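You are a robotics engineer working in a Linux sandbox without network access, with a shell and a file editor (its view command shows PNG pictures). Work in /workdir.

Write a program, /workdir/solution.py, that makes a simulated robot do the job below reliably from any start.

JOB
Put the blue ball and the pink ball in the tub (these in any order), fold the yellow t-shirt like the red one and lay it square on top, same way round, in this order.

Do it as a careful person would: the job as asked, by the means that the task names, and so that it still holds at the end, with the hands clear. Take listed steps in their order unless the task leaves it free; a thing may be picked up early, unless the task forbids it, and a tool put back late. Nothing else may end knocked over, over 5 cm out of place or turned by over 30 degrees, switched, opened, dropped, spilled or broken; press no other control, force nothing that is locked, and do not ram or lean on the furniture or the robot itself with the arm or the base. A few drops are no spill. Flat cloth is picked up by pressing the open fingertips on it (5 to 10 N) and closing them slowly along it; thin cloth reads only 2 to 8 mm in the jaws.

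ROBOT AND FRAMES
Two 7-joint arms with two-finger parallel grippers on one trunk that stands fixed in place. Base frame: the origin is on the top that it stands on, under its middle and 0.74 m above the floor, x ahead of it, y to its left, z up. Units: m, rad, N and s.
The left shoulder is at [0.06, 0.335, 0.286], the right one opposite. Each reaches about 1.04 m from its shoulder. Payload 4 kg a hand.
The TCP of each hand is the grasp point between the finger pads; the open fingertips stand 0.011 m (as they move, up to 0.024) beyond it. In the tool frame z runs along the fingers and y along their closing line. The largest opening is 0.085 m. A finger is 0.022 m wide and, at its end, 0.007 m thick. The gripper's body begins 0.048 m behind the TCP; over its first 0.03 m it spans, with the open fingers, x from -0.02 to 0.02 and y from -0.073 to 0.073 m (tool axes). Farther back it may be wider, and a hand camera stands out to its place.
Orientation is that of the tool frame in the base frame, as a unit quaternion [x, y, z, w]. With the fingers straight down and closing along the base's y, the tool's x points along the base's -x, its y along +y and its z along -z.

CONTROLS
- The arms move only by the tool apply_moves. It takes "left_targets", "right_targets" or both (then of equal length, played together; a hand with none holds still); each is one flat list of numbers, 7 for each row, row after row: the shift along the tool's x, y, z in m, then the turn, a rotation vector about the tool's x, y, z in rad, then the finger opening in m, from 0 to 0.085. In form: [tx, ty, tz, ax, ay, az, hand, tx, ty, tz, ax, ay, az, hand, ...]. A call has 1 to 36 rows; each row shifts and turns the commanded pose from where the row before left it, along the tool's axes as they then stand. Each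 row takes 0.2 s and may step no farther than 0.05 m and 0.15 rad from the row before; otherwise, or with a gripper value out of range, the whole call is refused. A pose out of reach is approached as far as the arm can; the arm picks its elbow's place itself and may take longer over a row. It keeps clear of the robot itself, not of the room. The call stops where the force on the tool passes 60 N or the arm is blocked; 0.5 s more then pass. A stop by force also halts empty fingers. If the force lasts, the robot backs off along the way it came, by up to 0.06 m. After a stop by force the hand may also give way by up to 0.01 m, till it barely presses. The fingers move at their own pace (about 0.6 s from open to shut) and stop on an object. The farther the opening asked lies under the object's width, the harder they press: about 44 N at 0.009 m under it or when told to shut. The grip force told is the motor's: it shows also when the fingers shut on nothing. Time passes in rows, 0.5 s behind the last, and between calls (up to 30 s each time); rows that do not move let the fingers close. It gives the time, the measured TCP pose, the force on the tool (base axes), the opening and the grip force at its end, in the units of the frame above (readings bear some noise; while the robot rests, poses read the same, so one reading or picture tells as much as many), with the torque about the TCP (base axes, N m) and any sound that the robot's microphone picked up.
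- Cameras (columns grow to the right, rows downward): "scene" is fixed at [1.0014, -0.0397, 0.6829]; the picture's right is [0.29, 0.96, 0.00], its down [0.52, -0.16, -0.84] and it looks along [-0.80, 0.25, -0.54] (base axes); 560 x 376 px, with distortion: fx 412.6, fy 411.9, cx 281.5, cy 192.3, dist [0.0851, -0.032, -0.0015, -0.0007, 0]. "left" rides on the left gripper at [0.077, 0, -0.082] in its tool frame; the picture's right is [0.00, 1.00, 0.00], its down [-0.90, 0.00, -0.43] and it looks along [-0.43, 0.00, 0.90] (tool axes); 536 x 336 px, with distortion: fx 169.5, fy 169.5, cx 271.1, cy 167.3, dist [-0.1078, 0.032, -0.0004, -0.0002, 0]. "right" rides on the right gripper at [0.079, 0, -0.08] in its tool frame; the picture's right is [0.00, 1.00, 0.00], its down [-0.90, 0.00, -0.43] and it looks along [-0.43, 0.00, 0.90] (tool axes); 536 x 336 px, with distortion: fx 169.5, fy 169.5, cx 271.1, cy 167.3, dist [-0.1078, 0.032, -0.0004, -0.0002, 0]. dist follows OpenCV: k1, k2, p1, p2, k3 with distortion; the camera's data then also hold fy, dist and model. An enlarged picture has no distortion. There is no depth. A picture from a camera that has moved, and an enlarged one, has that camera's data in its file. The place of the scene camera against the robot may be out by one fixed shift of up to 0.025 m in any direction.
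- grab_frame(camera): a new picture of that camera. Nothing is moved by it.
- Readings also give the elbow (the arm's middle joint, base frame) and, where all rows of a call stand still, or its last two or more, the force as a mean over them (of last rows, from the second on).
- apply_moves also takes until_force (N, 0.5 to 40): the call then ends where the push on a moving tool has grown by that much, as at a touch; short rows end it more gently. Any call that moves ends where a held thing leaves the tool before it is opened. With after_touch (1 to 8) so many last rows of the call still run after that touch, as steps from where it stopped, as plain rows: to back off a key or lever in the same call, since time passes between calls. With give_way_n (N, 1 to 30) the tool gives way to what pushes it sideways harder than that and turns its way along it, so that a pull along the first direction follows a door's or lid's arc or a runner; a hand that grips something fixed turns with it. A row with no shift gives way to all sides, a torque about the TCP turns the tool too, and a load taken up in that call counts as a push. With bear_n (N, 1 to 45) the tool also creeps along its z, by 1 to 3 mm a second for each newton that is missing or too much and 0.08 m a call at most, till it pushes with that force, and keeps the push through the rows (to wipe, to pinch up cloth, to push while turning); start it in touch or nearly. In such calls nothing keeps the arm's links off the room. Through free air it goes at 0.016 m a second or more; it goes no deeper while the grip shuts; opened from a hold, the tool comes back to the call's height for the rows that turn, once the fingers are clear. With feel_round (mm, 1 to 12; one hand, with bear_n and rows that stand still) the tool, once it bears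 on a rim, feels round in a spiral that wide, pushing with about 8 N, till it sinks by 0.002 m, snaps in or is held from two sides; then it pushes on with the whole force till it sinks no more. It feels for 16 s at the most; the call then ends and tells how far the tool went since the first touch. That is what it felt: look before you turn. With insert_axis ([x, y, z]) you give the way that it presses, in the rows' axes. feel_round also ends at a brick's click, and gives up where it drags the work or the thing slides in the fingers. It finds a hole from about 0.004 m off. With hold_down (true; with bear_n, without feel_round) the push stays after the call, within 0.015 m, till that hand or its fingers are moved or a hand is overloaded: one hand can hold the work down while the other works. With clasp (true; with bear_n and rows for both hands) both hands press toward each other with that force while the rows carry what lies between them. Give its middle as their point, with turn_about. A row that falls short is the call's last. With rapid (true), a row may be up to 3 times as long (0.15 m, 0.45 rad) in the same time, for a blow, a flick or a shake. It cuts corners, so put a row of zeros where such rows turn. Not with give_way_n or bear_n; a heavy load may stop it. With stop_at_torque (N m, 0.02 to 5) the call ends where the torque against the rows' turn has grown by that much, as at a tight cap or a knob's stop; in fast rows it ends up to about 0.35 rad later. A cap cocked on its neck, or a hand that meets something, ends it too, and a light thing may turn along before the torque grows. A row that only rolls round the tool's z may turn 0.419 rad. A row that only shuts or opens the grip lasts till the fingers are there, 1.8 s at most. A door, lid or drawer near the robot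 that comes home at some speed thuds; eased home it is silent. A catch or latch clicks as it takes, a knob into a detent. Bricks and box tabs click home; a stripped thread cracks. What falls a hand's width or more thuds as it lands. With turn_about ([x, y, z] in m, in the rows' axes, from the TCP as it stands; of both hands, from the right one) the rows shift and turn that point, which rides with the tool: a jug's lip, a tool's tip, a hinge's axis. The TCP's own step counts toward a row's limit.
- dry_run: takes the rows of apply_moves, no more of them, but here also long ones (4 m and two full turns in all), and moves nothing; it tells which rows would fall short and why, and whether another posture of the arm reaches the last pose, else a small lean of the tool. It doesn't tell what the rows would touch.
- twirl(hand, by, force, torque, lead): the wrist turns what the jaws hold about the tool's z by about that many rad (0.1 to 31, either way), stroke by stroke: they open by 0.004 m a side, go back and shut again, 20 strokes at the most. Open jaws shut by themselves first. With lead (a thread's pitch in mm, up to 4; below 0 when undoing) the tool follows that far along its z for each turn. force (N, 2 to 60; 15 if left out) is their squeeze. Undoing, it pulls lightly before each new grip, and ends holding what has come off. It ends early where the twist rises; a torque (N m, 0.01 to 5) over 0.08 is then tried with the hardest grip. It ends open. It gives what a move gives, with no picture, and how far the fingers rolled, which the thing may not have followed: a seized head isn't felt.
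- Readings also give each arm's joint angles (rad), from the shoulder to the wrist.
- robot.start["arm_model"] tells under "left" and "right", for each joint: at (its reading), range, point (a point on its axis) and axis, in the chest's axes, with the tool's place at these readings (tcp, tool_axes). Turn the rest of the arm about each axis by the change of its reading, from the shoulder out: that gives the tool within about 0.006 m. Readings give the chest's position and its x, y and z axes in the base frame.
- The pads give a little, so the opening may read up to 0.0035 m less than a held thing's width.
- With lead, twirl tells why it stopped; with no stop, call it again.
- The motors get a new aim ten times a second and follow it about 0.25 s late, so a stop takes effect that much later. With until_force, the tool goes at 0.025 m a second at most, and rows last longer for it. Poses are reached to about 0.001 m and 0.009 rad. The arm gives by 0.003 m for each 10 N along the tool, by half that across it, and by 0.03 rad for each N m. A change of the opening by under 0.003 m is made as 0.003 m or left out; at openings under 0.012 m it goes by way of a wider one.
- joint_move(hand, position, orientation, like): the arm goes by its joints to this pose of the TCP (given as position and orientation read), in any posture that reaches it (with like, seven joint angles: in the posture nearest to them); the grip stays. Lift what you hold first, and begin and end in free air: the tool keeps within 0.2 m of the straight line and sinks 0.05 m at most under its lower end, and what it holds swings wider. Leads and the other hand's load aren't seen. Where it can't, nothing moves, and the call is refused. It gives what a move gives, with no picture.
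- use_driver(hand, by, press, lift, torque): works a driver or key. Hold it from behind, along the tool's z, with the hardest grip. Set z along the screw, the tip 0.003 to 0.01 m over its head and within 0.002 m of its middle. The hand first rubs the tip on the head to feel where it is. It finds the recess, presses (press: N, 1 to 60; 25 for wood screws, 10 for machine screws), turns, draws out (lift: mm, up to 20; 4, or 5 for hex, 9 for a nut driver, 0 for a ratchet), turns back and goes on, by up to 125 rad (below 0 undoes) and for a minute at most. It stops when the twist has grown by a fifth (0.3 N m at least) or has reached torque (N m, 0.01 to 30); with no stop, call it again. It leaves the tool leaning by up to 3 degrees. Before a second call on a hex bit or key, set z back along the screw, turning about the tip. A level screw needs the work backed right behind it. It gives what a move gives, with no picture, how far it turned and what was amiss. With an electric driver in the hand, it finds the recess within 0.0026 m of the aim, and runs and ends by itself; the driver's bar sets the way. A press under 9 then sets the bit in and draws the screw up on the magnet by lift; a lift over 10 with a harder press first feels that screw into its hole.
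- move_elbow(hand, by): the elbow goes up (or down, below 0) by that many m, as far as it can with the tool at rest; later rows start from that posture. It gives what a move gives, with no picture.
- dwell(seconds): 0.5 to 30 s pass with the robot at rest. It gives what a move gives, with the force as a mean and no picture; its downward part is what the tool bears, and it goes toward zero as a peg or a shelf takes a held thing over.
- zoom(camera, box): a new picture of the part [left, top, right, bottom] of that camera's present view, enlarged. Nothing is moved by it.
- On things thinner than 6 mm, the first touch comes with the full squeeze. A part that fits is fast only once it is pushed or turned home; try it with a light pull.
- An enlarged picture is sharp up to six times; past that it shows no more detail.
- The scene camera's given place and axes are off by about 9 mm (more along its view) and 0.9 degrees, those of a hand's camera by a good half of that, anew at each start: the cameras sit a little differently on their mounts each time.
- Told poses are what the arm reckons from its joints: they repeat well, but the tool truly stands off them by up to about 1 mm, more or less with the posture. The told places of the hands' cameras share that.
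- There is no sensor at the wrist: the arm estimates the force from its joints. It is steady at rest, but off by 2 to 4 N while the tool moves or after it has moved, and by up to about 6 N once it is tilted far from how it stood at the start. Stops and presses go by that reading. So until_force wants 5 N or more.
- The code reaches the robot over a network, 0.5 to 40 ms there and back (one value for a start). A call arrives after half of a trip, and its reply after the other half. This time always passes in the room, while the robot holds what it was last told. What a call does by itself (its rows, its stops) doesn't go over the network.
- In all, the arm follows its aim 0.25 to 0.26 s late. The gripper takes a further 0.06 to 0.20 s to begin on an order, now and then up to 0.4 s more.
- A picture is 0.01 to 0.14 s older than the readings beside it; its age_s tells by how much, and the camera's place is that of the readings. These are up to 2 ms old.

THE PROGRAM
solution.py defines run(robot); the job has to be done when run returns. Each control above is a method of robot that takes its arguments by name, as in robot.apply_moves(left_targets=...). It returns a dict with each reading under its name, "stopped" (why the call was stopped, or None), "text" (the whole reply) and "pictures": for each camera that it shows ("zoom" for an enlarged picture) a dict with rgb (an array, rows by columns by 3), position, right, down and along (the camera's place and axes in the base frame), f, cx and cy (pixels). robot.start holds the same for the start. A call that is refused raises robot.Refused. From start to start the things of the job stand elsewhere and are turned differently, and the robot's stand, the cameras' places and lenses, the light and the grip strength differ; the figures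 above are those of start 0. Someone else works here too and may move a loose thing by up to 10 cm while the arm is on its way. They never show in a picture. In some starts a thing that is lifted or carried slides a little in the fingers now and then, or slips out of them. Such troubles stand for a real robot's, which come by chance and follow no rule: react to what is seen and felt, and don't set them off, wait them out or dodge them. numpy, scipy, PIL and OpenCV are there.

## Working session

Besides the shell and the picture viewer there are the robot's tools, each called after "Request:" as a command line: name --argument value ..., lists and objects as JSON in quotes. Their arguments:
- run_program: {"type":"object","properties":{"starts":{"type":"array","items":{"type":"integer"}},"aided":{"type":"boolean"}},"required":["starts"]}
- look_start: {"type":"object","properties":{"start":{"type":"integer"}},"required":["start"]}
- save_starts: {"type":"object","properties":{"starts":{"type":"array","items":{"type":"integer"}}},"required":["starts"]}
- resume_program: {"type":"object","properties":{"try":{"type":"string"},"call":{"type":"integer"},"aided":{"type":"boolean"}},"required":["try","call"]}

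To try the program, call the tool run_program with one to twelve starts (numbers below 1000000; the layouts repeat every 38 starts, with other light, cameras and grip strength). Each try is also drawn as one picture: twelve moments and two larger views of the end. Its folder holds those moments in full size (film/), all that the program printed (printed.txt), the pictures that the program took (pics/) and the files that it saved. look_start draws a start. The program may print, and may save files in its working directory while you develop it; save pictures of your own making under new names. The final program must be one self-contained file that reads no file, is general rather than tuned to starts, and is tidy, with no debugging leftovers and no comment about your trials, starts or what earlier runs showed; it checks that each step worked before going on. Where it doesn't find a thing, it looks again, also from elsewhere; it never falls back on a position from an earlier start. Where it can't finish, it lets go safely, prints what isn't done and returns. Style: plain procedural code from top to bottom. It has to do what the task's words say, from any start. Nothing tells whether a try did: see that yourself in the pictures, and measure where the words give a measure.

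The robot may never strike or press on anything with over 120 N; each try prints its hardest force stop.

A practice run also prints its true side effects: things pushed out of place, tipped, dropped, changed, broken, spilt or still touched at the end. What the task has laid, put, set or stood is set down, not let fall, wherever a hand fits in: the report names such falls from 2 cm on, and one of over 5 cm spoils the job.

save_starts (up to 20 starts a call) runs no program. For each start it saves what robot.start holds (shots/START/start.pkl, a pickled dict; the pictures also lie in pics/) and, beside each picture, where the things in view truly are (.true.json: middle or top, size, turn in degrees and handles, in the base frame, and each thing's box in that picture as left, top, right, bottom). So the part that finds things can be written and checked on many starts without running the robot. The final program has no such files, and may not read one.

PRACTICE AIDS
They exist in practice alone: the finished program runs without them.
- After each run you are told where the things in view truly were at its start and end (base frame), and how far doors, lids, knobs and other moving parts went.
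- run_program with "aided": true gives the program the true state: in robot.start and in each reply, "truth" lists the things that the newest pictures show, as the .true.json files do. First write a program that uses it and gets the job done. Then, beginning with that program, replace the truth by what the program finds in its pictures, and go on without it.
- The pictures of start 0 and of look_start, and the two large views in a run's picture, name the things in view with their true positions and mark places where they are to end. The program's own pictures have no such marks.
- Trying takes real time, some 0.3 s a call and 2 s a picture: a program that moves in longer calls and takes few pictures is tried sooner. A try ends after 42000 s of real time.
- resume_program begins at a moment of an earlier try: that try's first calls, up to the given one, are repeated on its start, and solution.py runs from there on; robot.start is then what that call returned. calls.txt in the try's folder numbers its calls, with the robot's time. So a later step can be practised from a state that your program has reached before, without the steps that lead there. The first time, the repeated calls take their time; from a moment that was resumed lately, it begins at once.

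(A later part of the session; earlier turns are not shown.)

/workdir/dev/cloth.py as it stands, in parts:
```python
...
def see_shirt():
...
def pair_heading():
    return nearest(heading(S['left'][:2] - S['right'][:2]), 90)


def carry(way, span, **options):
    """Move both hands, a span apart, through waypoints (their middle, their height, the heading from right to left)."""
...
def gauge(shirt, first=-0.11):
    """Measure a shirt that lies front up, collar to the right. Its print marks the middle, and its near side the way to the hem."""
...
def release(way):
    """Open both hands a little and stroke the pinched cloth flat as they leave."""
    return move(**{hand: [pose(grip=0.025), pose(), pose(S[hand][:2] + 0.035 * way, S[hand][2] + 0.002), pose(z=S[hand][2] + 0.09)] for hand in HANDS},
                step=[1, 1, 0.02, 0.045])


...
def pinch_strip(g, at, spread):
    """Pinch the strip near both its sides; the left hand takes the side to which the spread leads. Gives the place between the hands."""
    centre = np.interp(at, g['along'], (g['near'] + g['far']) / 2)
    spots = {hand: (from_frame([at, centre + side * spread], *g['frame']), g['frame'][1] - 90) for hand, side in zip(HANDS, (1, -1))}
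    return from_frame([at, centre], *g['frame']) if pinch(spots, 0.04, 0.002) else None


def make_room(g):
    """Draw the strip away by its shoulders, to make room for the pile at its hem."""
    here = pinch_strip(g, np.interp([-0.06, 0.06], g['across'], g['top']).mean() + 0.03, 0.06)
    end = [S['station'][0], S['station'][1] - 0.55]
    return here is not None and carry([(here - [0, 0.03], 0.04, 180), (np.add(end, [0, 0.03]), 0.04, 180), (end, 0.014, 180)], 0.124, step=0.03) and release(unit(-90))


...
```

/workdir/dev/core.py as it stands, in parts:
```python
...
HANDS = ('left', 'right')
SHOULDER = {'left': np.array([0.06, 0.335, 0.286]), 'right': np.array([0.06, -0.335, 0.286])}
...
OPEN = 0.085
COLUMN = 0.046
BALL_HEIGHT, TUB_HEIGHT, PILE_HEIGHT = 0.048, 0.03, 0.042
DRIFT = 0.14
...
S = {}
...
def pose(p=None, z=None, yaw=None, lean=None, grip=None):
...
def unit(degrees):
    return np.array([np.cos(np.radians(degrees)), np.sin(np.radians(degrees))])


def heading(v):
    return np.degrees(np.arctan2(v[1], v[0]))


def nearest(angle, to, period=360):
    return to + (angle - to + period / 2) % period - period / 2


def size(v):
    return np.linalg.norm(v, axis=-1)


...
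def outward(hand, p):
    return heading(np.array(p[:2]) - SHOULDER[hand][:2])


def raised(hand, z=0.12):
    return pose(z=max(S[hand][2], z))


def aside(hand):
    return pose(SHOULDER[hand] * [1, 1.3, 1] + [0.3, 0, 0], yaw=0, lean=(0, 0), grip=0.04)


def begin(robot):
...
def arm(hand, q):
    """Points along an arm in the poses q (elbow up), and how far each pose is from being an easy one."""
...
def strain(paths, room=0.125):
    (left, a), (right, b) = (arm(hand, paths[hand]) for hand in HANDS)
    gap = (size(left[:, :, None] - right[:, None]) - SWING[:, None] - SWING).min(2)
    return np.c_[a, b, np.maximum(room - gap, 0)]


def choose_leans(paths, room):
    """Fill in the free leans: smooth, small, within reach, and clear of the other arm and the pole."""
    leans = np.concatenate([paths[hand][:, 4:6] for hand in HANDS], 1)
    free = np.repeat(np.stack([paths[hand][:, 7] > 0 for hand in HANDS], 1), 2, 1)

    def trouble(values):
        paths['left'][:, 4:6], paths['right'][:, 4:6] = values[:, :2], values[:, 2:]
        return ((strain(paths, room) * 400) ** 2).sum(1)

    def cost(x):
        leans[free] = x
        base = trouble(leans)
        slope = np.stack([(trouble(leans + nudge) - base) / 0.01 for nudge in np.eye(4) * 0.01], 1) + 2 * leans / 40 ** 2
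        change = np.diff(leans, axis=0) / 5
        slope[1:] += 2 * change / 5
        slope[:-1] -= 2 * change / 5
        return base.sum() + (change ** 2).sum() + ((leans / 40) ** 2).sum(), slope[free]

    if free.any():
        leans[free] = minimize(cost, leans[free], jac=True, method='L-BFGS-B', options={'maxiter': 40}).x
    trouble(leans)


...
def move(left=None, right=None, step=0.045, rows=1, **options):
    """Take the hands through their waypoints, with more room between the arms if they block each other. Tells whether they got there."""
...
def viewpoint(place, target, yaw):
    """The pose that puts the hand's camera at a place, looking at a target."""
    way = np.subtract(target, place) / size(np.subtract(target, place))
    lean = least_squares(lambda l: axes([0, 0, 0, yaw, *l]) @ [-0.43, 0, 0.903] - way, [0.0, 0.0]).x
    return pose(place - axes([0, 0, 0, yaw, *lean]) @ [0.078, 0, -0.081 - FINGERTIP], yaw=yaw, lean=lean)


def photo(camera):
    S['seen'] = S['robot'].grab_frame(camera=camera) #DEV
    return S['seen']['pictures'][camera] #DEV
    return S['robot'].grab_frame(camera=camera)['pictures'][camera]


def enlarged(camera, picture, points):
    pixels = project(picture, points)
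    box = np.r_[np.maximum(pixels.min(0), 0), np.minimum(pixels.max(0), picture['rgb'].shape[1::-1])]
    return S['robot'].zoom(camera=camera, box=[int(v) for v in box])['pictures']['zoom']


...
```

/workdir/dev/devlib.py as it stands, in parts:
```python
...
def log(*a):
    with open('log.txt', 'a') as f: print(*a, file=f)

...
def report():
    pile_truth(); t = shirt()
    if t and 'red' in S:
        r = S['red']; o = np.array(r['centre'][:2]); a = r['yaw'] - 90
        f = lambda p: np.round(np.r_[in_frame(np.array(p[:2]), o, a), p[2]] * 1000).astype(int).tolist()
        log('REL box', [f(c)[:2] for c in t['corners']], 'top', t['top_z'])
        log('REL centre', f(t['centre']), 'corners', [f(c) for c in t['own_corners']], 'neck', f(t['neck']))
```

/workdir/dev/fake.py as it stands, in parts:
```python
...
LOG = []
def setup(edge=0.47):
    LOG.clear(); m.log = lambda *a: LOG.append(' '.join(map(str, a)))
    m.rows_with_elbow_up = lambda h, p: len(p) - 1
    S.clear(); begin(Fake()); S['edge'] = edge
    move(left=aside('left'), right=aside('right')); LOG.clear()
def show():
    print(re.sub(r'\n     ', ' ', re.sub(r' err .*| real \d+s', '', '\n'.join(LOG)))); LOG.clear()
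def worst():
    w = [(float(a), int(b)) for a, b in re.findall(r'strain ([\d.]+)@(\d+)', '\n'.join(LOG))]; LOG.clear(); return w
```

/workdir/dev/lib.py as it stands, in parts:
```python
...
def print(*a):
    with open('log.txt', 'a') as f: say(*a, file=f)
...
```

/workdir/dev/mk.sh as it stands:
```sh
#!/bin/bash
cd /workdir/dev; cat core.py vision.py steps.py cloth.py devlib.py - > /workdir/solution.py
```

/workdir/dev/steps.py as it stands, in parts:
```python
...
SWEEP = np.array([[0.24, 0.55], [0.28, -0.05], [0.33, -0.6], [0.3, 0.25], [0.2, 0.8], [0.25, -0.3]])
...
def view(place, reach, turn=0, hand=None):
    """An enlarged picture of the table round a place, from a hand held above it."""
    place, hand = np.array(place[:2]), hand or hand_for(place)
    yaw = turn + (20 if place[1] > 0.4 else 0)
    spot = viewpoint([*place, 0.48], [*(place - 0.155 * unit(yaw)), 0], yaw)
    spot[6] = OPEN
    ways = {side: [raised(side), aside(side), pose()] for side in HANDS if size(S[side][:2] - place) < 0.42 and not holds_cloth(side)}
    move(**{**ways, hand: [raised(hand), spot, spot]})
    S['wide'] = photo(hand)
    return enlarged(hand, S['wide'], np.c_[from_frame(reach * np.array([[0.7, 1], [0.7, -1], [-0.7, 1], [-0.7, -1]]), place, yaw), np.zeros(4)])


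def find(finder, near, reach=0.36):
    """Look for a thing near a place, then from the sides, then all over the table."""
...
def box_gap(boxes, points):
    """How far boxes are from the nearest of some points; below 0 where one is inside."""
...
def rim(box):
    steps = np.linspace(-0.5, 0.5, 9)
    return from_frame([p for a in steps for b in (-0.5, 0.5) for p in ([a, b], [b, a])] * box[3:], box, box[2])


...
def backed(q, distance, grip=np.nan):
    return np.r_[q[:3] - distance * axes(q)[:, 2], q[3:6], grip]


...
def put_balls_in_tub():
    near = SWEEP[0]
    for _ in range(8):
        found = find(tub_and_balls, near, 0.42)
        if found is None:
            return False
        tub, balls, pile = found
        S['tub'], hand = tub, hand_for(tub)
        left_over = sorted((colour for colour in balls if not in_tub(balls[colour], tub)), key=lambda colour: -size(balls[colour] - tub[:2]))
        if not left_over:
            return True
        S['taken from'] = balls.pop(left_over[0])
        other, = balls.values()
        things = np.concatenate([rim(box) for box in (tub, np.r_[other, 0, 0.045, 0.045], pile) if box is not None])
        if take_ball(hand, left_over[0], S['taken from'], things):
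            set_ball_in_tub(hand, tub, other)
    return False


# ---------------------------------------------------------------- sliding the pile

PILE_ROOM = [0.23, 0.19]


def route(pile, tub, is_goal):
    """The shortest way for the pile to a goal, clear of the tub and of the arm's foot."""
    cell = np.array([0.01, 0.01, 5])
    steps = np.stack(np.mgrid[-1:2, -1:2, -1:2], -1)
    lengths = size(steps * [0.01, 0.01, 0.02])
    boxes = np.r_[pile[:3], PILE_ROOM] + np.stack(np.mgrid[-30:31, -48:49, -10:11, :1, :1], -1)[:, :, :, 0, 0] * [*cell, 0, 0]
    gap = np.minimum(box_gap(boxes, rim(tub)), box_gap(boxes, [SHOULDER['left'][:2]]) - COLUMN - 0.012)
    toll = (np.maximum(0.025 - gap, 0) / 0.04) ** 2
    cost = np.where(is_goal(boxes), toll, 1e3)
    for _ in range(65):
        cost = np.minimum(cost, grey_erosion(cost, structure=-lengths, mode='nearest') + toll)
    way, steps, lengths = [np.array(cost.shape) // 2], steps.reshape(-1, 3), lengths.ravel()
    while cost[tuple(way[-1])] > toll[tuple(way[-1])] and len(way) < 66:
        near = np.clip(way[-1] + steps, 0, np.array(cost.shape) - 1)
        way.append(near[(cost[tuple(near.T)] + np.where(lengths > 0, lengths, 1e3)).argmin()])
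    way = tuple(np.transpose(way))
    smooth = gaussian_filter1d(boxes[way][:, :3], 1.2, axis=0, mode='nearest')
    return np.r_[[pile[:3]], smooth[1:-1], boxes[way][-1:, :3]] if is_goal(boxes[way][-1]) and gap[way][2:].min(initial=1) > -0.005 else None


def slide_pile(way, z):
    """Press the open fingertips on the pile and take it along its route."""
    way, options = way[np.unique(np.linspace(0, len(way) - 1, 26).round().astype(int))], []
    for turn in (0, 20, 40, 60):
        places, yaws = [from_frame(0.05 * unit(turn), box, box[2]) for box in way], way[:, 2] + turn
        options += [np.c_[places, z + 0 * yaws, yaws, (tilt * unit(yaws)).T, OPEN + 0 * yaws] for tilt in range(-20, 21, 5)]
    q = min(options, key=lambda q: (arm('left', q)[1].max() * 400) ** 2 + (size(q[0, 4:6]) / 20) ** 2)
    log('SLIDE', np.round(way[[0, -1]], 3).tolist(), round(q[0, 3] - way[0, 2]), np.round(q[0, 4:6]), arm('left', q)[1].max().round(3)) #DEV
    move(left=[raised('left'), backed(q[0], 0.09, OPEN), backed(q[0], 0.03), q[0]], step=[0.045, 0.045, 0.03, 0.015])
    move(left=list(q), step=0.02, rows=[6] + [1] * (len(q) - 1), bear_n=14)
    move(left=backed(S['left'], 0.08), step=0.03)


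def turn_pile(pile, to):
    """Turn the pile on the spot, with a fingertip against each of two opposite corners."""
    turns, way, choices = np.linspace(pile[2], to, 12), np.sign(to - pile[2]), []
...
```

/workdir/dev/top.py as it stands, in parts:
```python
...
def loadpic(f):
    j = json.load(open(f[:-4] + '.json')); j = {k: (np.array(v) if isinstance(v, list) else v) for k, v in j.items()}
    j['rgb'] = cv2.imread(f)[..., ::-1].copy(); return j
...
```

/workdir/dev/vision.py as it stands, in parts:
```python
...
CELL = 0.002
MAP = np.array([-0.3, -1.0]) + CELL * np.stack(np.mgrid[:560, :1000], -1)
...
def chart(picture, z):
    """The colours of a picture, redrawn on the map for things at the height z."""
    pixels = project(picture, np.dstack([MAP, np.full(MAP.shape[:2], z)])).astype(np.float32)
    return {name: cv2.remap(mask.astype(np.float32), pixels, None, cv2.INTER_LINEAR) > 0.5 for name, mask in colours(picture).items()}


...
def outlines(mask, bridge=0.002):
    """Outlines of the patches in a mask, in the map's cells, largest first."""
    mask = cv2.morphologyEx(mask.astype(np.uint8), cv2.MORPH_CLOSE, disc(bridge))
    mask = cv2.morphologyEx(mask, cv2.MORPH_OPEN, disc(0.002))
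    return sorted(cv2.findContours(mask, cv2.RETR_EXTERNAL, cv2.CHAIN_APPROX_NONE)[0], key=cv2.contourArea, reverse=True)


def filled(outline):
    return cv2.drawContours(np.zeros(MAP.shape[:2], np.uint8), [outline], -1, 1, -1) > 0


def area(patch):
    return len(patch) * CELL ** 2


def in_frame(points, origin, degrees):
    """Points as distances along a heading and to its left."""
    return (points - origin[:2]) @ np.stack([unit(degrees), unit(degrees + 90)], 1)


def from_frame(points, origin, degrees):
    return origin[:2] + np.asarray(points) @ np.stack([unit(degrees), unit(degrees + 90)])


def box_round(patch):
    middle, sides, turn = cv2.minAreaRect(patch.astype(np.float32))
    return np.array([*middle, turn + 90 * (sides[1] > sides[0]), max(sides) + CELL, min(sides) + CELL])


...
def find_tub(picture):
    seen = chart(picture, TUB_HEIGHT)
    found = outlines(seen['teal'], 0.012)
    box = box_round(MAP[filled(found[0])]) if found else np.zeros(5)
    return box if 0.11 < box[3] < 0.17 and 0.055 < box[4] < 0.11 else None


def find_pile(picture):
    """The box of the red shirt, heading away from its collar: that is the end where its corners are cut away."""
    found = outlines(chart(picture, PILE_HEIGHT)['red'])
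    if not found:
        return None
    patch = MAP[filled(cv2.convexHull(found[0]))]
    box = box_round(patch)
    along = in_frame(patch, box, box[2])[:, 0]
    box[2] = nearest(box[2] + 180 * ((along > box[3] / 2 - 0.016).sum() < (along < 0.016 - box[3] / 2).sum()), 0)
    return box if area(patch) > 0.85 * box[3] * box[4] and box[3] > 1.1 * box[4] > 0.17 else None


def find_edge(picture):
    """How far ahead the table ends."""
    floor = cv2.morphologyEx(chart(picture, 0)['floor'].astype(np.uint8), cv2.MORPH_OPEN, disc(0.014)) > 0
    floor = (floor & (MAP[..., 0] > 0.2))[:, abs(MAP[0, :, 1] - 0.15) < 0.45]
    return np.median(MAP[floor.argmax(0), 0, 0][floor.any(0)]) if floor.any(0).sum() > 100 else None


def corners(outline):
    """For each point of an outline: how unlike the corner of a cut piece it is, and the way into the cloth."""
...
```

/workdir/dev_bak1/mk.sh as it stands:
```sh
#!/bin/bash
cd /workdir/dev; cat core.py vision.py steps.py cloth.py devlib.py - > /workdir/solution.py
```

View /workdir/view/a.png

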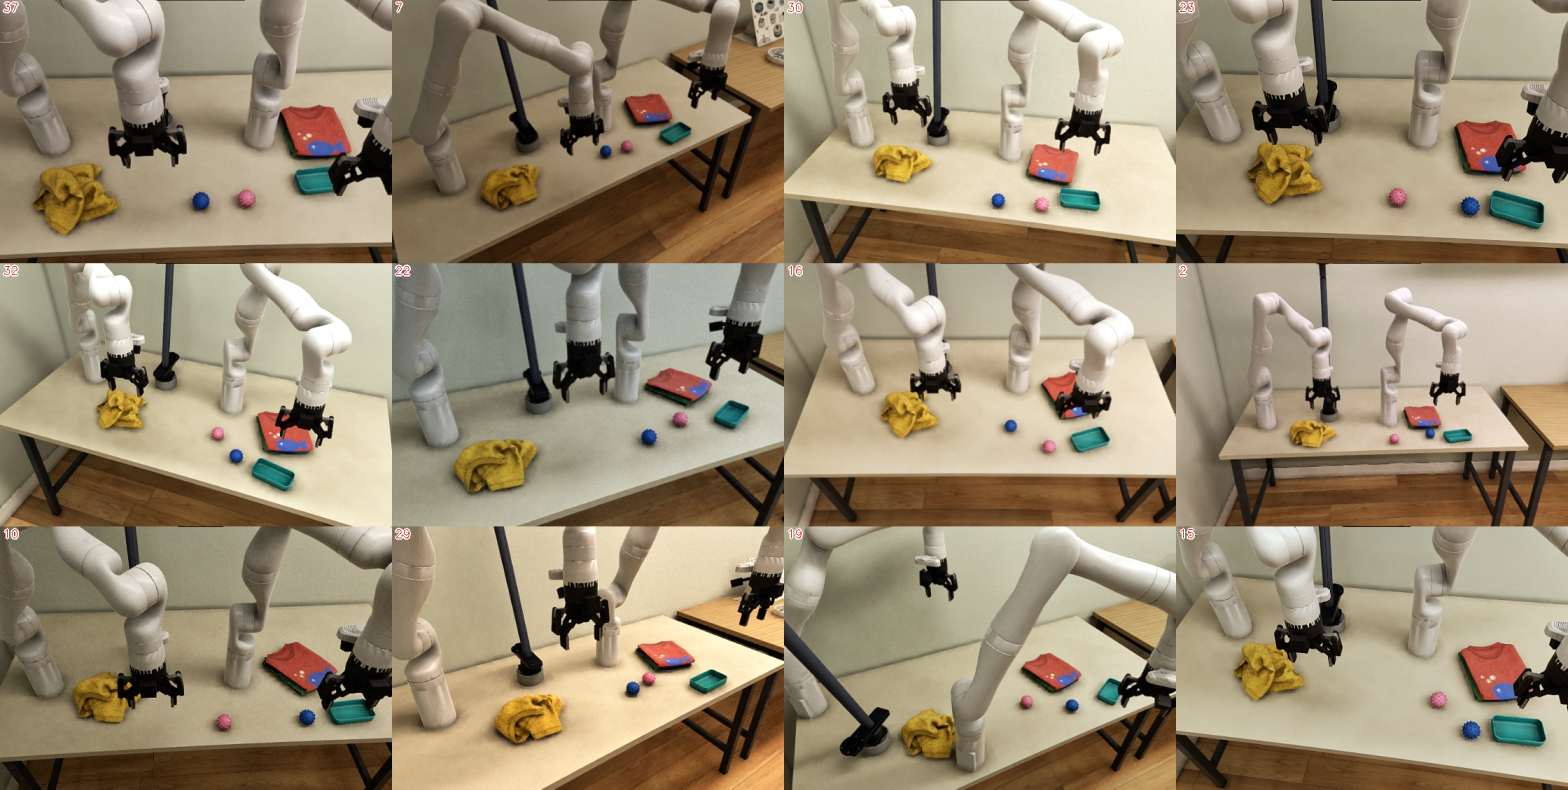

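```bash
cd /workdir/dev && python3 - <<'E'
s=open('steps.py').read()
a=s.index('# ---------------------------------------------------------------- sliding the pile')
s=s[:a]+'''# ---------------------------------------------------------------- sliding the pile

PILE_ROOM = [0.23, 0.19]


def route(pile, tub, goal):
    """The shortest way for the pile to a place (with or without a heading), clear of the tub and of the arm's foot."""
    steps = np.stack(np.mgrid[-1:2, -1:2, -1:2], -1)
    lengths = size(steps * [0.01, 0.01, 0.02])
    boxes = np.r_[pile[:3], PILE_ROOM] + np.stack(np.mgrid[-32:33, -50:51, -7:8, :1, :1], -1)[:, :, :, 0, 0] * [0.01, 0.01, 5, 0, 0]
    gap = np.minimum(box_gap(boxes, rim(tub)), box_gap(boxes, [SHOULDER['left'][:2]]) - COLUMN - 0.012)
    toll = (np.maximum(0.025 - gap, 0) / 0.04) ** 2 + (np.maximum(boxes[..., 0] - S['edge'] + 0.06, 0) / 0.05) ** 2
    is_goal = (abs(boxes[..., :len(goal)] - goal) <= [0.005, 0.005, 2.5][:len(goal)]).all(-1)
    cost = np.where(is_goal, toll, 1e3)
    for _ in range(65):
        cost = np.minimum(cost, grey_erosion(cost, structure=-lengths, mode='nearest') + toll)
    way, steps, lengths = [np.array(cost.shape) // 2], steps.reshape(-1, 3), lengths.ravel()
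    while not is_goal[tuple(way[-1])] and len(way) < 66:
        near = np.clip(way[-1] + steps, 0, np.array(cost.shape) - 1)
        way.append(near[(cost[tuple(near.T)] + np.where(lengths > 0, lengths, 1e3)).argmin()])
    way = tuple(np.transpose(way))
    smooth = gaussian_filter1d(boxes[way][:, :3], 1.2, axis=0, mode='nearest')
    return np.r_[[pile[:3]], smooth[1:-1], boxes[way][-1:, :3]], gap[way][4:].min(initial=1) if is_goal[way][-1] else -1


def slide_pile(way, z):
    """Press the open fingertips on the pile and take it along its route."""
    way, options = way[np.unique(np.linspace(0, len(way) - 1, 26).round().astype(int))], []
    for turn in (0, 20, 40, 60):
        places, yaws = [from_frame(0.05 * unit(turn), box, box[2]) for box in way], way[:, 2] + turn
        options += [np.c_[places, z + 0 * yaws, yaws, (tilt * unit(yaws)).T, OPEN + 0 * yaws] for tilt in range(-20, 21, 5)]
    q = min(options, key=lambda q: (arm('left', q)[1].max() * 400) ** 2 + (size(q[0, 4:6]) / 20) ** 2)
    log('SLIDE', np.round(way[[0, -1]], 3).tolist(), round(q[0, 3] - way[0, 2]), np.round(q[0, 4:6]), arm('left', q)[1].max().round(3)) #DEV
    if move(left=[raised('left'), backed(q[0], 0.09, OPEN), backed(q[0], 0.03), q[0]], step=[0.045, 0.045, 0.03, 0.015]):
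        move(left=list(q), step=0.02, rows=[6] + [1] * (len(q) - 1), bear_n=12)
    move(left=backed(S['left'], 0.08), step=0.03)


def turn_pile(pile, to):
    """Turn the pile on the spot, with a fingertip against each of two opposite corners."""
    turns, way, choices = np.r_[pile[2], np.linspace(pile[2], to, 10), to], np.sign(to - pile[2]), []
    for normal, out, off in ((0, 0.123, 0.062), (90, 0.106, 0.075)):
        for flip in (0, 180):
            paths = {}
            for hand, side in zip(HANDS, (0, 180)):
                normals = turns + normal + flip + side
                places = np.array([from_frame([out + 0.025 * (i in (0, 11)), way * off], pile, n) for i, n in enumerate(normals)])
                yaws = normals + nearest(normals[6], outward(hand, places[6]), 180) - normals[6]
                paths[hand] = np.c_[places, np.full(12, 0.008), yaws, np.zeros((12, 3)), np.ones(12)]
            choose_leans(paths, 0.125)
            choices.append((((strain(paths) * 400) ** 2).sum(1).mean() + sum((size(q[:, 4:6]) ** 2).mean() for q in paths.values()) / 20 ** 2, paths))
    log('TURN', [round(c[0], 1) for c in choices]) #DEV
    ways = {hand: [raised(hand), pose(q[0, :2], 0.14, q[0, 3], grip=0), *q[:, :7], pose(z=0.14)] for hand, q in min(choices, key=lambda choice: choice[0])[1].items()}
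    return move(**ways, step=[0.045, 0.045, 0.035] + [0.015] * 11 + [0.045])


def push_tub(tub, distance):
    """Push the tub along its length with two fingertips: to the left, or below 0 to the right."""
    along = np.sign(distance) * unit(nearest(tub[2], 90, 180))
    start, yaw = tub[:2] - (tub[3] / 2 + 0.011) * along, nearest(heading(along), outward('left', tub), 180)
    end = start + abs(distance) * along
    if move(left=[raised('left'), pose(start - 0.015 * along, 0.12, yaw, grip=0.035), pose(z=0.06)]) and move(left=pose(z=0.012), until_force=10):
        move(left=[pose(end), pose(end - 0.015 * along)], step=0.015)
    move(left=raised('left'))


def pile_and_tub(picture):
    things = find_pile(picture), find_tub(picture)
    return None if any(thing is None for thing in things) else things


def see_pile(near):
    """Look where the pile and the tub stand."""
    found = find(pile_and_tub, [near[0], max(near[1], 0.4)], 0.42)
    if found is not None:
        S['pile'], S['tub'] = found
        log('PILE', np.round(S['pile'], 3), 'TUB', np.round(S['tub'], 3)) #DEV
    return found is not None


def bring_pile(station):
    """Slide the pile to where both hands reach it, and turn its collar to the right. A tub that is in the way is pushed aside."""
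    near = SWEEP[0]
    for _ in range(8):
        if not see_pile(near):
            break
        pile, near = S['pile'], station
        S.setdefault('homes', (pile, S['tub']))
        if size(pile[:2] - station) > 0.035:
            way, gap = route(pile, S['tub'], station)
            S['arrival'] = way[-1, 2]
            if gap > 0.012:
                slide_pile(way, pile[5] - 0.005)
            else:
                near = SWEEP[0]
                push_tub(S['tub'], np.clip(0.7 - S['tub'][1], 0.04, 0.14))
        elif abs(pile[2] - 90) > 8:
            turn_pile(pile, 90)
        else:
            return True
    return False


def put_pile_back():
    """Turn the pile back, slide it home, and push the tub back too."""
    home, tub_home = S['homes']
    for _ in range(8):
        if not see_pile(S['pile']):
            break
        pile, tub = S['pile'], S['tub']
        shift = in_frame(tub_home[:2], tub, nearest(tub[2], 90, 180))[0]
        if pile[2] - home[2] > 30 and pile[1] < 0.35:
            turn_pile(pile, S['arrival'])
        elif size(pile[:2] - home[:2]) > 0.025 or abs(pile[2] - home[2]) > 15:
            slide_pile(route(pile, tub, home[:3])[0], pile[5] - 0.005)
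            S['pile'] = home
        elif abs(shift) > 0.025:
            push_tub(tub, shift)
        else:
            return True
    return False
'''
s=s.replace("things = np.concatenate([rim(box) for box","things = np.concatenate([rim(box[:5]) for box")
open('steps.py','w').write(s)
v=open('vision.py').read()
a=v.index('def find_pile'); b=v.index('def find_edge')
v=v[:a]+'''def find_top(picture, colour, z):
    """The patch of a folded shirt that lies on top of the pile."""
    seen = chart(picture, z)
    found = outlines(seen[colour] & (MAP[..., 1] > 0.05))
    return MAP[filled(cv2.convexHull(found[0]))] if found and cv2.contourArea(found[0]) * CELL ** 2 > 0.015 else None


def find_pile(picture):
    """The box of the pile with its height, heading away from the collar: there the corners are cut away, and at the other end lies the print."""
    for colour, z in (('red', PILE_HEIGHT), ('yellow', PACKET_HEIGHT)):
        patch = find_top(picture, colour, z)
        if patch is None:
            continue
        box = box_round(patch)
        blue = MAP[chart(picture, z)['blue']]
        blue = blue[(abs(in_frame(blue, box, box[2])) < box[3:] / 2).all(1)]
        if area(patch) > 0.8 * box[3] * box[4] and 0.15 < box[4] < box[3] < 0.27 and area(blue) > 0.001:
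            return np.r_[box[:2], nearest(nearest(box[2], heading(blue.mean(0) - box[:2]), 90), 0), box[3:], z]
    return None


'''+v[b:]
open('vision.py','w').write(v)
c=open('core.py').read()
c=c.replace("BALL_HEIGHT, TUB_HEIGHT, PILE_HEIGHT = 0.048, 0.03, 0.042","BALL_HEIGHT, TUB_HEIGHT, PILE_HEIGHT, PACKET_HEIGHT = 0.048, 0.03, 0.042, 0.06")
open('core.py','w').write(c)
k=open('cloth.py').read()
a=k.index('def make_room')
k=k[:a]+'''def station():
    """Where the pile stands while the shirt is folded on to it."""
    return np.array([min(S['edge'] - 0.07, 0.29), 0.25])


def make_room(g):
    """Draw the strip away by its shoulders, to make room for the pile at its hem."""
    here = pinch_strip(g, np.interp([-0.06, 0.06], g['across'], g['top']).mean() + 0.03, 0.06)
    end = station() - [0, 0.54]
    return here is not None and carry([(here - [0, 0.03], 0.04, 180), (end + [0, 0.03], 0.04, 180), (end, 0.014, 180)], 0.124, step=0.03) and release(unit(-90))


def fold_onto_pile(g, pile):
    """Draw the middle of the strip over the pile. The pile stops the hem, so the lower half turns over like a page, and the upper half follows."""
    here = pinch_strip(g, g['top'].min() + S['fold'], -0.062)
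    if here is None:
        return False
    start, along = pair_heading(), unit(pile[2])
    turn = nearest(pile[2] + 90, start, 180)
    first = in_frame(here, pile, pile[2])[0] + 0.01
    way = [(pile[:2] + a * along, z, turn) for a, z in [(max(first, -0.33), 0.02)] + S['page']]
    return carry(way, 0.128, step=0.03) and release(along)
'''
open('cloth.py','w').write(k)
E
cat > /tmp/body.py <<'E'
S0 = dict(fold=0.222, page=[(-0.29, 0.06), (-0.22, 0.08), (-0.14, 0.09), (-0.075, 0.125), (-0.03, 0.168), (0.005, 0.19), (0.05, 0.155), (0.075, 0.11), (0.088, 0.062)])
def side(c):
    enlarged('scene', photo('scene'), [[c[0] + d, c[1] + e, z] for d in (-0.12, 0.12) for e in (-0.15, 0.15) for z in (0, 0.1)])
def run(robot):
    begin(robot); S.update(S0)
    S['edge'] = 0.47; pile = S['pile'] = np.array([0.3, 0.259, 90]); S['arrival'] = -20
    S['homes'] = np.array([0.131, 0.547, 12.3]), np.array([0.379, 0.585, 82])
    g = gauge(see_shirt())
    print(fold_onto_pile(g, pile))
    view(S['pile'], 0.24); report()
    see_pile(S['pile']); push_tub(S['tub'], 0.11)
    print(put_pile_back())
    view(S['pile'], 0.24); report(); side(S['pile'])
E
./mk.sh < /tmp/body.py; cat > /tmp/r.py <<'E'
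import sys,time; sys.path.insert(0,'/workdir/dev')
from fake import *
from top import loadpic
import glob
E={k:0.47 for k in range(38)}
for k in (0,23,24,26,27,30,37): E[k]=0.415
for k in (5,7,21): E[k]=0.37
for k in (2,10): E[k]=0.32
T=pickle.load(open('/workdir/dev/T.pkl','rb'))
for f in ['036_start25/pics/164_zoom.png','035_start25/pics/161_zoom.png','034_start25/pics/146_zoom.png','036_start25/pics/144_zoom.png','033_start25/pics/155_zoom.png']:
    print(f,find_pile(loadpic('/workdir/runs/'+f)))
for k in range(38):
    if k==19: continue
    t=T[k]; r=t['folded red t-shirt']; pile=np.array([*r['centre'][:2],r['yaw']-90,.21,.175]); tub=np.array([*t['tub']['centre'][:2],t['tub']['yaw'],.135,.074])
    setup(E[k]); out=[]
    for i in range(4):
        w,gap=route(pile,tub,station()); out.append(round(gap,3))
        if gap>0.012: break
        d=np.clip(0.7-tub[1],0.04,0.14); LOG.clear(); push_tub(tub,d); tub[:2]+=d*unit(nearest(tub[2],90,180)); out.append((np.round(tub[:2],2).tolist(),max(worst())))
    LOG.clear(); slide_pile(w,0.037); a=max(worst()); turn_pile(w[-1],90); b=max(worst()); turn_pile(np.r_[w[-1,:2],90],w[-1,2]); c=max(worst())
    print(k,E[k],*out,'hd',np.round(w[[0,-1],2]),'xmax',w[:,0].max().round(2),a,b,c)
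E
python3 /tmp/r.py
```

```text
036_start25/pics/164_zoom.png [2.91000009e-01 2.41999969e-01 9.00000000e+01 2.17999961e-01
 2.03999962e-01 6.00000000e-02]
035_start25/pics/161_zoom.png [2.91907042e-01 2.66008675e-01 8.46441650e+01 2.30622511e-01
 2.18239288e-01 6.00000000e-02]
034_start25/pics/146_zoom.png [2.98999995e-01 2.59999990e-01 9.00000000e+01 2.08000015e-01
 1.94000002e-01 6.00000000e-02]
036_start25/pics/144_zoom.png [2.96999991e-01 2.52000004e-01 9.00000000e+01 2.18000021e-01
 1.80000003e-01 4.20000000e-02]
033_start25/pics/155_zoom.png [ 0.18959993  0.44379997 26.56509399  0.20503495  0.17194116  0.042     ]
0 0.415 -1 ([0.36, 0.7], (0.0, 0)) -1 ([0.37, 0.74], (0.0, 0)) -1 ([0.37, 0.78], (0.0, 0)) -1 ([0.37, 0.82], (0.0, 0)) hd [14. 14.] xmax 0.13 (0.0, 0) (0.06, 15) (0.062, 15)
1 0.47 0.021 hd [27. 27.] xmax 0.29 (0.0, 0) (0.0, 0) (0.0, 25)
2 0.32 0.021 hd [ 1. -4.] xmax 0.26 (0.0, 0) (0.0, 25) (0.0, 0)
3 0.47 0.027 hd [-9. -9.] xmax 0.29 (0.0, 0) (0.0, 26) (0.001, 21)
4 0.47 0.027 hd [-8. -8.] xmax 0.29 (0.0, 8) (0.002, 31) (0.007, 37)
5 0.37 0.025 hd [9. 9.] xmax 0.29 (0.0, 0) (0.105, 34) (0.0, 21)
6 0.47 0.022 hd [-2. -7.] xmax 0.29 (0.0, 0) (0.0, 26) (0.001, 21)
7 0.37 -0.0 ([0.27, 0.7], (0.0, 8)) 0.025 hd [-22. -27.] xmax 0.29 (0.0, 0) (0.007, 30) (0.0, 0)
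8 0.47 0.026 hd [-7. -7.] xmax 0.29 (0.0, 0) (0.0, 26) (0.001, 21)
9 0.47 0.025 hd [29. 29.] xmax 0.3 (0.0, 0) (0.0, 0) (0.0, 8)
10 0.32 -1 ([0.23, 0.71], (0.0, 8)) 0.019 hd [34. -1.] xmax 0.26 (0.0, 0) (0.0, 26) (0.001, 6)
11 0.47 0.026 hd [-9. -9.] xmax 0.29 (0.0, 0) (0.0, 26) (0.0, 21)
12 0.47 0.023 hd [19. 19.] xmax 0.29 (0.0, 0) (0.0, 0) (0.0, 25)
13 0.47 0.026 hd [3. 3.] xmax 0.29 (0.0, 0) (0.0, 26) (0.001, 21)
14 0.47 0.025 hd [16. 21.] xmax 0.29 (0.0, 0) (0.0, 0) (0.0, 25)
15 0.47 0.016 hd [17. 47.] xmax 0.29 (0.0, 0) (0.0, 0) (0.0, 26)
16 0.47 0.011 ([0.3, 0.69], (0.0, 0)) 0.023 hd [19. 34.] xmax 0.29 (0.0, 0) (0.0, 0) (0.0, 25)
17 0.47 0.026 hd [-8. -8.] xmax 0.29 (0.0, 0) (0.0, 26) (0.001, 21)
18 0.47 0.025 hd [6. 6.] xmax 0.29 (0.0, 0) (0.0, 0) (0.001, 21)
20 0.47 0.012 ([0.32, 0.7], (0.0, 0)) 0.024 hd [17. 32.] xmax 0.3 (0.0, 0) (0.0, 0) (0.0, 25)
21 0.37 0.023 hd [10. -5.] xmax 0.29 (0.0, 0) (0.0, 25) (0.0, 21)
22 0.47 0.013 hd [27. 52.] xmax 0.29 (0.0, 0) (0.0, 0) (0.0, 8)
23 0.415 0.007 ([0.38, 0.69], (0.0, 8)) 0.025 hd [2. 2.] xmax 0.29 (0.0, 0) (0.002, 30) (0.006, 37)
24 0.415 -1 ([0.33, 0.81], (0.0, 0)) -1 ([0.33, 0.85], (0.0, 0)) -1 ([0.33, 0.89], (0.0, 0)) -1 ([0.33, 0.93], (0.0, 0)) hd [-3. -3.] xmax 0.1 (0.0, 0) (0.067, 11) (0.026, 18)
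25 0.47 0.018 hd [11. 46.] xmax 0.3 (0.0, 0) (0.001, 21) (0.0, 26)
26 0.415 0.025 hd [-22. -22.] xmax 0.29 (0.0, 0) (0.0, 25) (0.0, 0)
27 0.415 0.025 hd [ -9. -19.] xmax 0.29 (0.0, 0) (0.0, 25) (0.0, 0)
28 0.47 0.025 hd [23. 28.] xmax 0.29 (0.0, 0) (0.0, 0) (0.0, 25)
29 0.47 0.024 hd [-17. -42.] xmax 0.29 (0.0, 0) (0.001, 0) (0.0, 0)
30 0.415 0.012 ([0.3, 0.7], (0.0, 8)) 0.025 hd [-10. -10.] xmax 0.29 (0.0, 0) (0.0, 25) (0.0, 21)
31 0.47 0.027 hd [ -8. -33.] xmax 0.29 (0.0, 0) (0.0, 21) (0.0, 26)
32 0.47 0.005 ([0.4, 0.7], (0.0, 0)) 0.023 hd [20. 20.] xmax 0.29 (0.0, 0) (0.0, 0) (0.0, 25)
33 0.47 0.024 hd [-20. -20.] xmax 0.29 (0.0, 0) (0.0, 25) (0.0, 0)
34 0.47 0.025 hd [-10. -10.] xmax 0.29 (0.0, 0) (0.087, 30) (0.001, 21)
35 0.47 0.023 hd [-31. -31.] xmax 0.29 (0.0, 0) (0.001, 31) (0.0, 31)
36 0.47 0.025 hd [22. 22.] xmax 0.29 (0.0, 0) (0.0, 0) (0.0, 25)
37 0.415 -1 ([0.22, 0.62], (0.0, 0)) -0.004 ([0.21, 0.7], (0.0, 0)) 0.025 hd [ 2. -8.] xmax 0.29 (0.0, 0) (0.0, 25) (0.0, 21)
```

```bash
cd /workdir/dev && sed -i 's/<= \[0.005, 0.005, 2.5\]/< [0.0051, 0.0051, 2.51]/' steps.py && ./mk.sh < /tmp/body.py && cat > /tmp/r2.py <<'E'
import sys,time; sys.path.insert(0,'/workdir/dev')
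from fake import *
for x in (0.29,0.25):
  for h in (-42,-33,-20,-10,0,9,20,34,50):
    setup(); view([x,0.4],0.4); LOG.clear(); turn_pile(np.array([x,0.25,h]),90); l1=LOG[0]; a=max(worst()); view([x,0.4],0.4); a2=max(worst()); turn_pile(np.array([x,0.25,90]),h); l2=LOG[0]; b=max(worst()); view([x,0.4],0.4); b2=max(worst())
    print(x,h,l1.replace('np.float64',''),a,a2,l2.replace('np.float64',''),b,b2)
E
python3 /tmp/r2.py
```

```text
0.29 -42 TURN [(0.9), (334.5), (4.9), (357.8)] (0.002, 9) (0.002, 9) TURN [(84.8), (5.7), (1.0), (344.0)] (0.002, 9) (0.002, 9)
0.29 -33 TURN [(0.8), (562.3), (23.7), (351.2)] (0.002, 9) (0.002, 9) TURN [(1.3), (3.8), (1.0), (337.5)] (0.002, 9) (0.002, 9)
0.29 -20 TURN [(0.5), (267.7), (23.9), (159.7)] (0.002, 9) (0.002, 9) TURN [(41.9), (4.5), (1.0), (324.8)] (0.002, 9) (0.002, 9)
0.29 -10 TURN [(0.4), (384.8), (23.9), (60.7)] (0.002, 9) (0.002, 9) TURN [(0.9), (5.6), (1.1), (332.4)] (0.002, 9) (0.002, 9)
0.29 0 TURN [(0.4), (405.0), (2.7), (23.9)] (0.002, 9) (0.002, 9) TURN [(0.8), (5.5), (1.1), (6.8)] (0.002, 9) (0.002, 9)
0.29 9 TURN [(0.4), (482.7), (8.3), (2.3)] (0.002, 9) (0.002, 9) TURN [(0.6), (8.3), (1.0), (548.3)] (0.002, 9) (0.002, 9)
0.29 20 TURN [(0.4), (709.5), (3.2), (2.4)] (0.002, 9) (0.002, 9) TURN [(0.2), (5.4), (1.0), (695.6)] (0.002, 9) (0.002, 9)
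0.29 34 TURN [(0.4), (724.6), (24.8), (2.3)] (0.002, 9) (0.002, 9) TURN [(0.1), (5.6), (1.1), (583.2)] (0.002, 9) (0.002, 9)
0.29 50 TURN [(0.4), (1295.7), (2293.7), (2.2)] (0.002, 9) (0.002, 9) TURN [(0.0), (5.1), (1.2), (219.3)] (0.002, 9) (0.002, 9)
0.25 -42 TURN [(3.6), (5912.7), (3.2), (331.1)] (0.025, 3) (0.025, 3) TURN [(80.7), (2425.6), (1.3), (160.6)] (0.025, 3) (0.025, 3)
0.25 -33 TURN [(2.0), (2833.3), (4882.1), (294.8)] (0.025, 3) (0.025, 3) TURN [(2.2), (3873.3), (1.2), (326.5)] (0.025, 3) (0.025, 3)
0.25 -20 TURN [(1.0), (314.9), (4.0), (206.3)] (0.025, 3) (0.025, 3) TURN [(70.0), (8.5), (1.6), (234.6)] (0.025, 3) (0.025, 3)
0.25 -10 TURN [(0.8), (145.0), (4.1), (5.2)] (0.025, 3) (0.025, 3) TURN [(2.3), (88.7), (1.7), (292.1)] (0.025, 3) (0.025, 3)
0.25 0 TURN [(0.8), (114.7), (4.5), (30.2)] (0.025, 3) (0.025, 3) TURN [(3.2), (7308.7), (1.6), (632.6)] (0.025, 3) (0.025, 3)
0.25 9 TURN [(0.8), (680.5), (4.9), (4.6)] (0.025, 3) (0.025, 3) TURN [(1.9), (11.4), (1.7), (618.9)] (0.025, 3) (0.025, 3)
0.25 20 TURN [(0.8), (554.0), (5.1), (4.8)] (0.025, 3) (0.025, 3) TURN [(0.7), (10.2), (1.8), (831.9)] (0.025, 3) (0.025, 3)
0.25 34 TURN [(0.7), (1013.6), (5.0), (4.4)] (0.025, 3) (0.025, 3) TURN [(0.1), (5.3), (2.2), (661.5)] (0.025, 3) (0.025, 3)
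0.25 50 TURN [(0.8), (1758.0), (5.2), (3.0)] (0.025, 3) (0.025, 3) TURN [(0.0), (4.9), (2.3), (342.7)] (0.025, 3) (0.025, 3)
```

```bash
cd /workdir/dev && python3 - <<'E'
s=open('steps.py').read()
a=s.index('def turn_pile'); b=s.index('def push_tub')
s=s[:a]+'''def turn_pile(pile, to):
    """Turn the pile on the spot, with a fingertip against each of two opposite corners."""
    face, out, off = (0, 0.123, 0.062) if to > pile[2] else (90, 0.106, -0.075)
    ways, count = {}, int(abs(to - pile[2]) / 10) + 2
    for hand, side in zip(HANDS, (0, 180)):
        normals = np.r_[pile[2], np.linspace(pile[2], to, count), to] + face + side
        places = [from_frame([out + clear, off], pile, normal) for normal, clear in zip(normals, [0.028] + [0] * count + [0.028])]
        yaws = normals + nearest(normals.mean(), outward(hand, np.mean(places, 0)), 180) - normals.mean()
        ways[hand] = [raised(hand), pose(places[0], 0.14, yaws[0], grip=0), *(pose(p, 0.008, yaw) for p, yaw in zip(places, yaws)), pose(z=0.14)]
    return move(**ways, step=[0.045, 0.045, 0.035] + [0.015] * (count + 1) + [0.045])


'''+s[b:]
s=s.replace("""    spot = viewpoint([*place, 0.48], [*(place - 0.155 * unit(yaw)), 0], yaw)
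""","""    spots = np.array([viewpoint([place[0] + ahead, place[1], 0.48], [*(place - 0.155 * unit(yaw)), 0], yaw) for ahead in (0, 0.03, 0.06, 0.1)])
    spot = spots[np.maximum(arm(hand, spots)[1].max(1), 0.005).argmin()]
""")
open('steps.py','w').write(s)
E
./mk.sh < /tmp/body.py; sed -i 's/l1=LOG\[0\];/l1="";/; s/l2=LOG\[0\];/l2="";/' /tmp/r2.py; python3 /tmp/r2.py
```

```text
0.29 -42  (0.002, 9) (0.002, 9)  (0.002, 9) (0.002, 9)
0.29 -33  (0.002, 9) (0.002, 9)  (0.002, 9) (0.002, 9)
0.29 -20  (0.002, 9) (0.002, 9)  (0.002, 9) (0.002, 9)
0.29 -10  (0.002, 9) (0.002, 9)  (0.002, 9) (0.002, 9)
0.29 0  (0.002, 9) (0.002, 9)  (0.002, 9) (0.002, 9)
0.29 9  (0.002, 9) (0.002, 9)  (0.002, 9) (0.002, 9)
0.29 20  (0.002, 9) (0.002, 9)  (0.002, 9) (0.002, 9)
0.29 34  (0.002, 9) (0.002, 9)  (0.002, 9) (0.002, 9)
0.29 50  (0.002, 9) (0.002, 9)  (0.002, 9) (0.002, 9)
0.25 -42  (0.289, 17) (0.001, 9)  (0.002, 6) (0.001, 9)
0.25 -33  (0.001, 22) (0.001, 9)  (0.002, 6) (0.001, 9)
0.25 -20  (0.001, 9) (0.001, 9)  (0.002, 6) (0.001, 9)
0.25 -10  (0.001, 9) (0.001, 9)  (0.002, 6) (0.001, 9)
0.25 0  (0.001, 9) (0.001, 9)  (0.002, 6) (0.001, 9)
0.25 9  (0.001, 9) (0.001, 9)  (0.002, 6) (0.001, 9)
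0.25 20  (0.001, 9) (0.001, 9)  (0.002, 6) (0.001, 9)
0.25 34  (0.001, 9) (0.001, 9)  (0.003, 6) (0.001, 9)
0.25 50  (0.001, 9) (0.001, 9)  (0.003, 6) (0.001, 9)
```

```bash
cd /workdir/dev && sed -i "s/method='L-BFGS-B', options={'maxiter': 40}/method='L-BFGS-B', bounds=[(-55, 55)] * free.sum(), options={'maxiter': 60}/" core.py && ./mk.sh < /tmp/body.py && time python3 /tmp/r2.py | grep -v '(0.00., 9) (0.00., 9)  (0.00., .) (0.00., 9)'; cat > /tmp/r3.py <<'E'
import sys,time; sys.path.insert(0,'/workdir/dev')
from fake import *
setup(); view([0.25,0.4],0.4); LOG.clear(); turn_pile(np.array([0.25,0.25,-42]),90); show()
E
python3 /tmp/r3.py
```

```text
0.25 -42  (0.289, 17) (0.001, 9)  (0.086, 0) (0.003, 18)
0.25 -33  (0.06, 15) (0.001, 9)  (0.003, 6) (0.001, 9)
[t=15.9 n=36 strain 0.281@17]  L [0.404, 0.195, 0.104] yaw -42 lean [-14.0, -30.0] R [0.096, 0.305, 0.104] yaw -42 lean [50.0, 5.0]
[t=23.6 n=36 strain 0.289@17]  L [0.298, 0.379, 0.008] yaw 43 lean [-26.0, -10.0] R [0.202, 0.121, 0.008] yaw 43 lean [-0.0, 0.0]
[t=27.1 n=15 strain 0.000@0]  L [0.188, 0.401, 0.14] yaw 90 lean [-32.0, -27.0] R [0.312, 0.099, 0.14] yaw 90 lean [-0.0, 0.0]
real	0m25.172s
user	0m48.089s
sys	0m0.106s
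```

```bash
cd /workdir/dev && python3 - <<'E'
s=open('steps.py').read()
s=s.replace('''def route(pile, tub, goal):
    """The shortest way for the pile to a place (with or without a heading), clear of the tub and of the arm's foot."""''','''def route(pile, tub, goal, slack):
    """The shortest way for the pile to a place and, within some slack, a heading; and how well it clears the tub and the arm's foot."""''')
s=s.replace("is_goal = (abs(boxes[..., :len(goal)] - goal) < [0.0051, 0.0051, 2.51][:len(goal)]).all(-1)","is_goal = (abs(boxes[..., :3] - goal) < [0.0051, 0.0051, slack]).all(-1)")
s=s.replace("route(pile, S['tub'], station)","route(pile, S['tub'], [*station, 15], 33)").replace("route(pile, tub, home[:3])","route(pile, tub, home[:3], 3)")
open('steps.py','w').write(s)
E
./mk.sh < /tmp/body.py; sed -i 's/route(pile,tub,station())/route(pile,tub,[*station(),15],33)/; s/a=max(worst()); turn_pile(w\[-1\],90); b=max(worst());/a=max(worst()); view([.29,.4],.4); turn_pile(w[-1],90); b=max(worst()); view([.29,.4],.4);/' /tmp/r.py; python3 /tmp/r.py | tail -37 | sed 's/(0.002, 9)//g; s/(0.0, 0)//g'
```

```text
0 0.415 0.024 hd [14. 24.] xmax 0.29   
1 0.47 0.021 hd [27. 27.] xmax 0.29   
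2 0.32 0.021 hd [ 1. -4.] xmax 0.26  (0.095, 17) 
3 0.47 0.027 hd [-9. -9.] xmax 0.29   
4 0.47 0.027 hd [-8. -8.] xmax 0.29 (0.0, 8)  
5 0.37 0.025 hd [9. 9.] xmax 0.29   
6 0.47 0.022 hd [-2. -7.] xmax 0.29   
7 0.37 -0.0 ([0.27, 0.7], (0.0, 8)) 0.026 hd [-22. -17.] xmax 0.29   
8 0.47 0.026 hd [-7. -7.] xmax 0.29   
9 0.47 0.025 hd [29. 29.] xmax 0.3   
10 0.32 -1 ([0.23, 0.71], (0.0, 8)) 0.019 hd [34. -1.] xmax 0.26   
11 0.47 0.026 hd [-9. -9.] xmax 0.29   
12 0.47 0.023 hd [19. 19.] xmax 0.29   
13 0.47 0.026 hd [3. 3.] xmax 0.29   
14 0.47 0.025 hd [16. 21.] xmax 0.29   
15 0.47 0.016 hd [17. 47.] xmax 0.29   (0.21, 17)
16 0.47 0.011 ([0.3, 0.69], ) 0.023 hd [19. 34.] xmax 0.29   
17 0.47 0.026 hd [-8. -8.] xmax 0.29   
18 0.47 0.025 hd [6. 6.] xmax 0.29   
20 0.47 0.012 ([0.32, 0.7], ) 0.024 hd [17. 32.] xmax 0.3   
21 0.37 0.023 hd [10. -5.] xmax 0.29   
22 0.47 0.013 hd [27. 47.] xmax 0.3   
23 0.415 0.007 ([0.38, 0.69], (0.0, 8)) 0.025 hd [2. 2.] xmax 0.29   
24 0.415 0.026 hd [-3. -3.] xmax 0.28   
25 0.47 0.018 hd [11. 46.] xmax 0.3   
26 0.415 0.025 hd [-22. -17.] xmax 0.29   
27 0.415 0.025 hd [ -9. -14.] xmax 0.29   
28 0.47 0.025 hd [23. 28.] xmax 0.29   (0.212, 17)
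29 0.47 0.024 hd [-17. -17.] xmax 0.3   
30 0.415 0.012 ([0.3, 0.7], (0.0, 8)) 0.025 hd [-10. -10.] xmax 0.29   
31 0.47 0.026 hd [ -8. -13.] xmax 0.29   
32 0.47 0.005 ([0.4, 0.7], ) 0.023 hd [20. 20.] xmax 0.29   
33 0.47 0.024 hd [-20. -15.] xmax 0.29   
34 0.47 0.025 hd [-10. -10.] xmax 0.29   
35 0.47 0.024 hd [-31. -16.] xmax 0.29   
36 0.47 0.025 hd [22. 22.] xmax 0.29   
37 0.415 -1 ([0.22, 0.62], ) -0.004 ([0.21, 0.7], ) 0.025 hd [ 2. -8.] xmax 0.29   
```

Request:
resume_program --try "034_start25" --call 110 --aided true

```text
start 25: the program ran to its end; ended at 371 s after 65 calls; force stops 0; side effects: none; picture: runs/037_start25/film.png
truly, at the start (base frame, m): blue ball middle [0.311, 0.327, 0.024], turned 6.0 degrees; tub top [0.38, 0.583, 0.004], turned 82.0 degrees; pink ball middle [0.336, 0.225, 0.024], turned -5.0 degrees; yellow t-shirt middle [0.276, -0.096, 0.029], its own corners (two of the hem, then the upper outer ends) [[0.345, -0.065, 0.002], [0.314, -0.058, 0.001], [0.224, -0.13, 0.001], [0.357, -0.026, 0.002]], the middle of its top edge [0.344, -0.114, 0.036], 22% lying open; tub middle [0.38, 0.583, 0.015], turned 82.0 degrees; folded red t-shirt middle [0.127, 0.548, 0.031], turned 101.0 degrees; folded green t-shirt middle [0.116, 0.536, 0.01], turned 99.0 degrees
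truly, at the end (base frame, m): blue ball middle [0.399, 0.621, 0.029], turned 97.0 degrees; tub top [0.384, 0.586, 0.004], turned 81.0 degrees; pink ball middle [0.383, 0.553, 0.028], turned -71.0 degrees; yellow t-shirt middle [0.149, 0.554, 0.054], its own corners (two of the hem, then the upper outer ends) [[0.119, 0.446, 0.046], [0.071, 0.561, 0.048], [0.135, 0.595, 0.052], [0.111, 0.529, 0.046]], the middle of its top edge [0.03, 0.52, 0.044], 31% lying open; folded red t-shirt middle [0.149, 0.527, 0.031], turned 108.0 degrees; folded green t-shirt middle [0.138, 0.533, 0.01], turned 115.0 degrees
True
True
```

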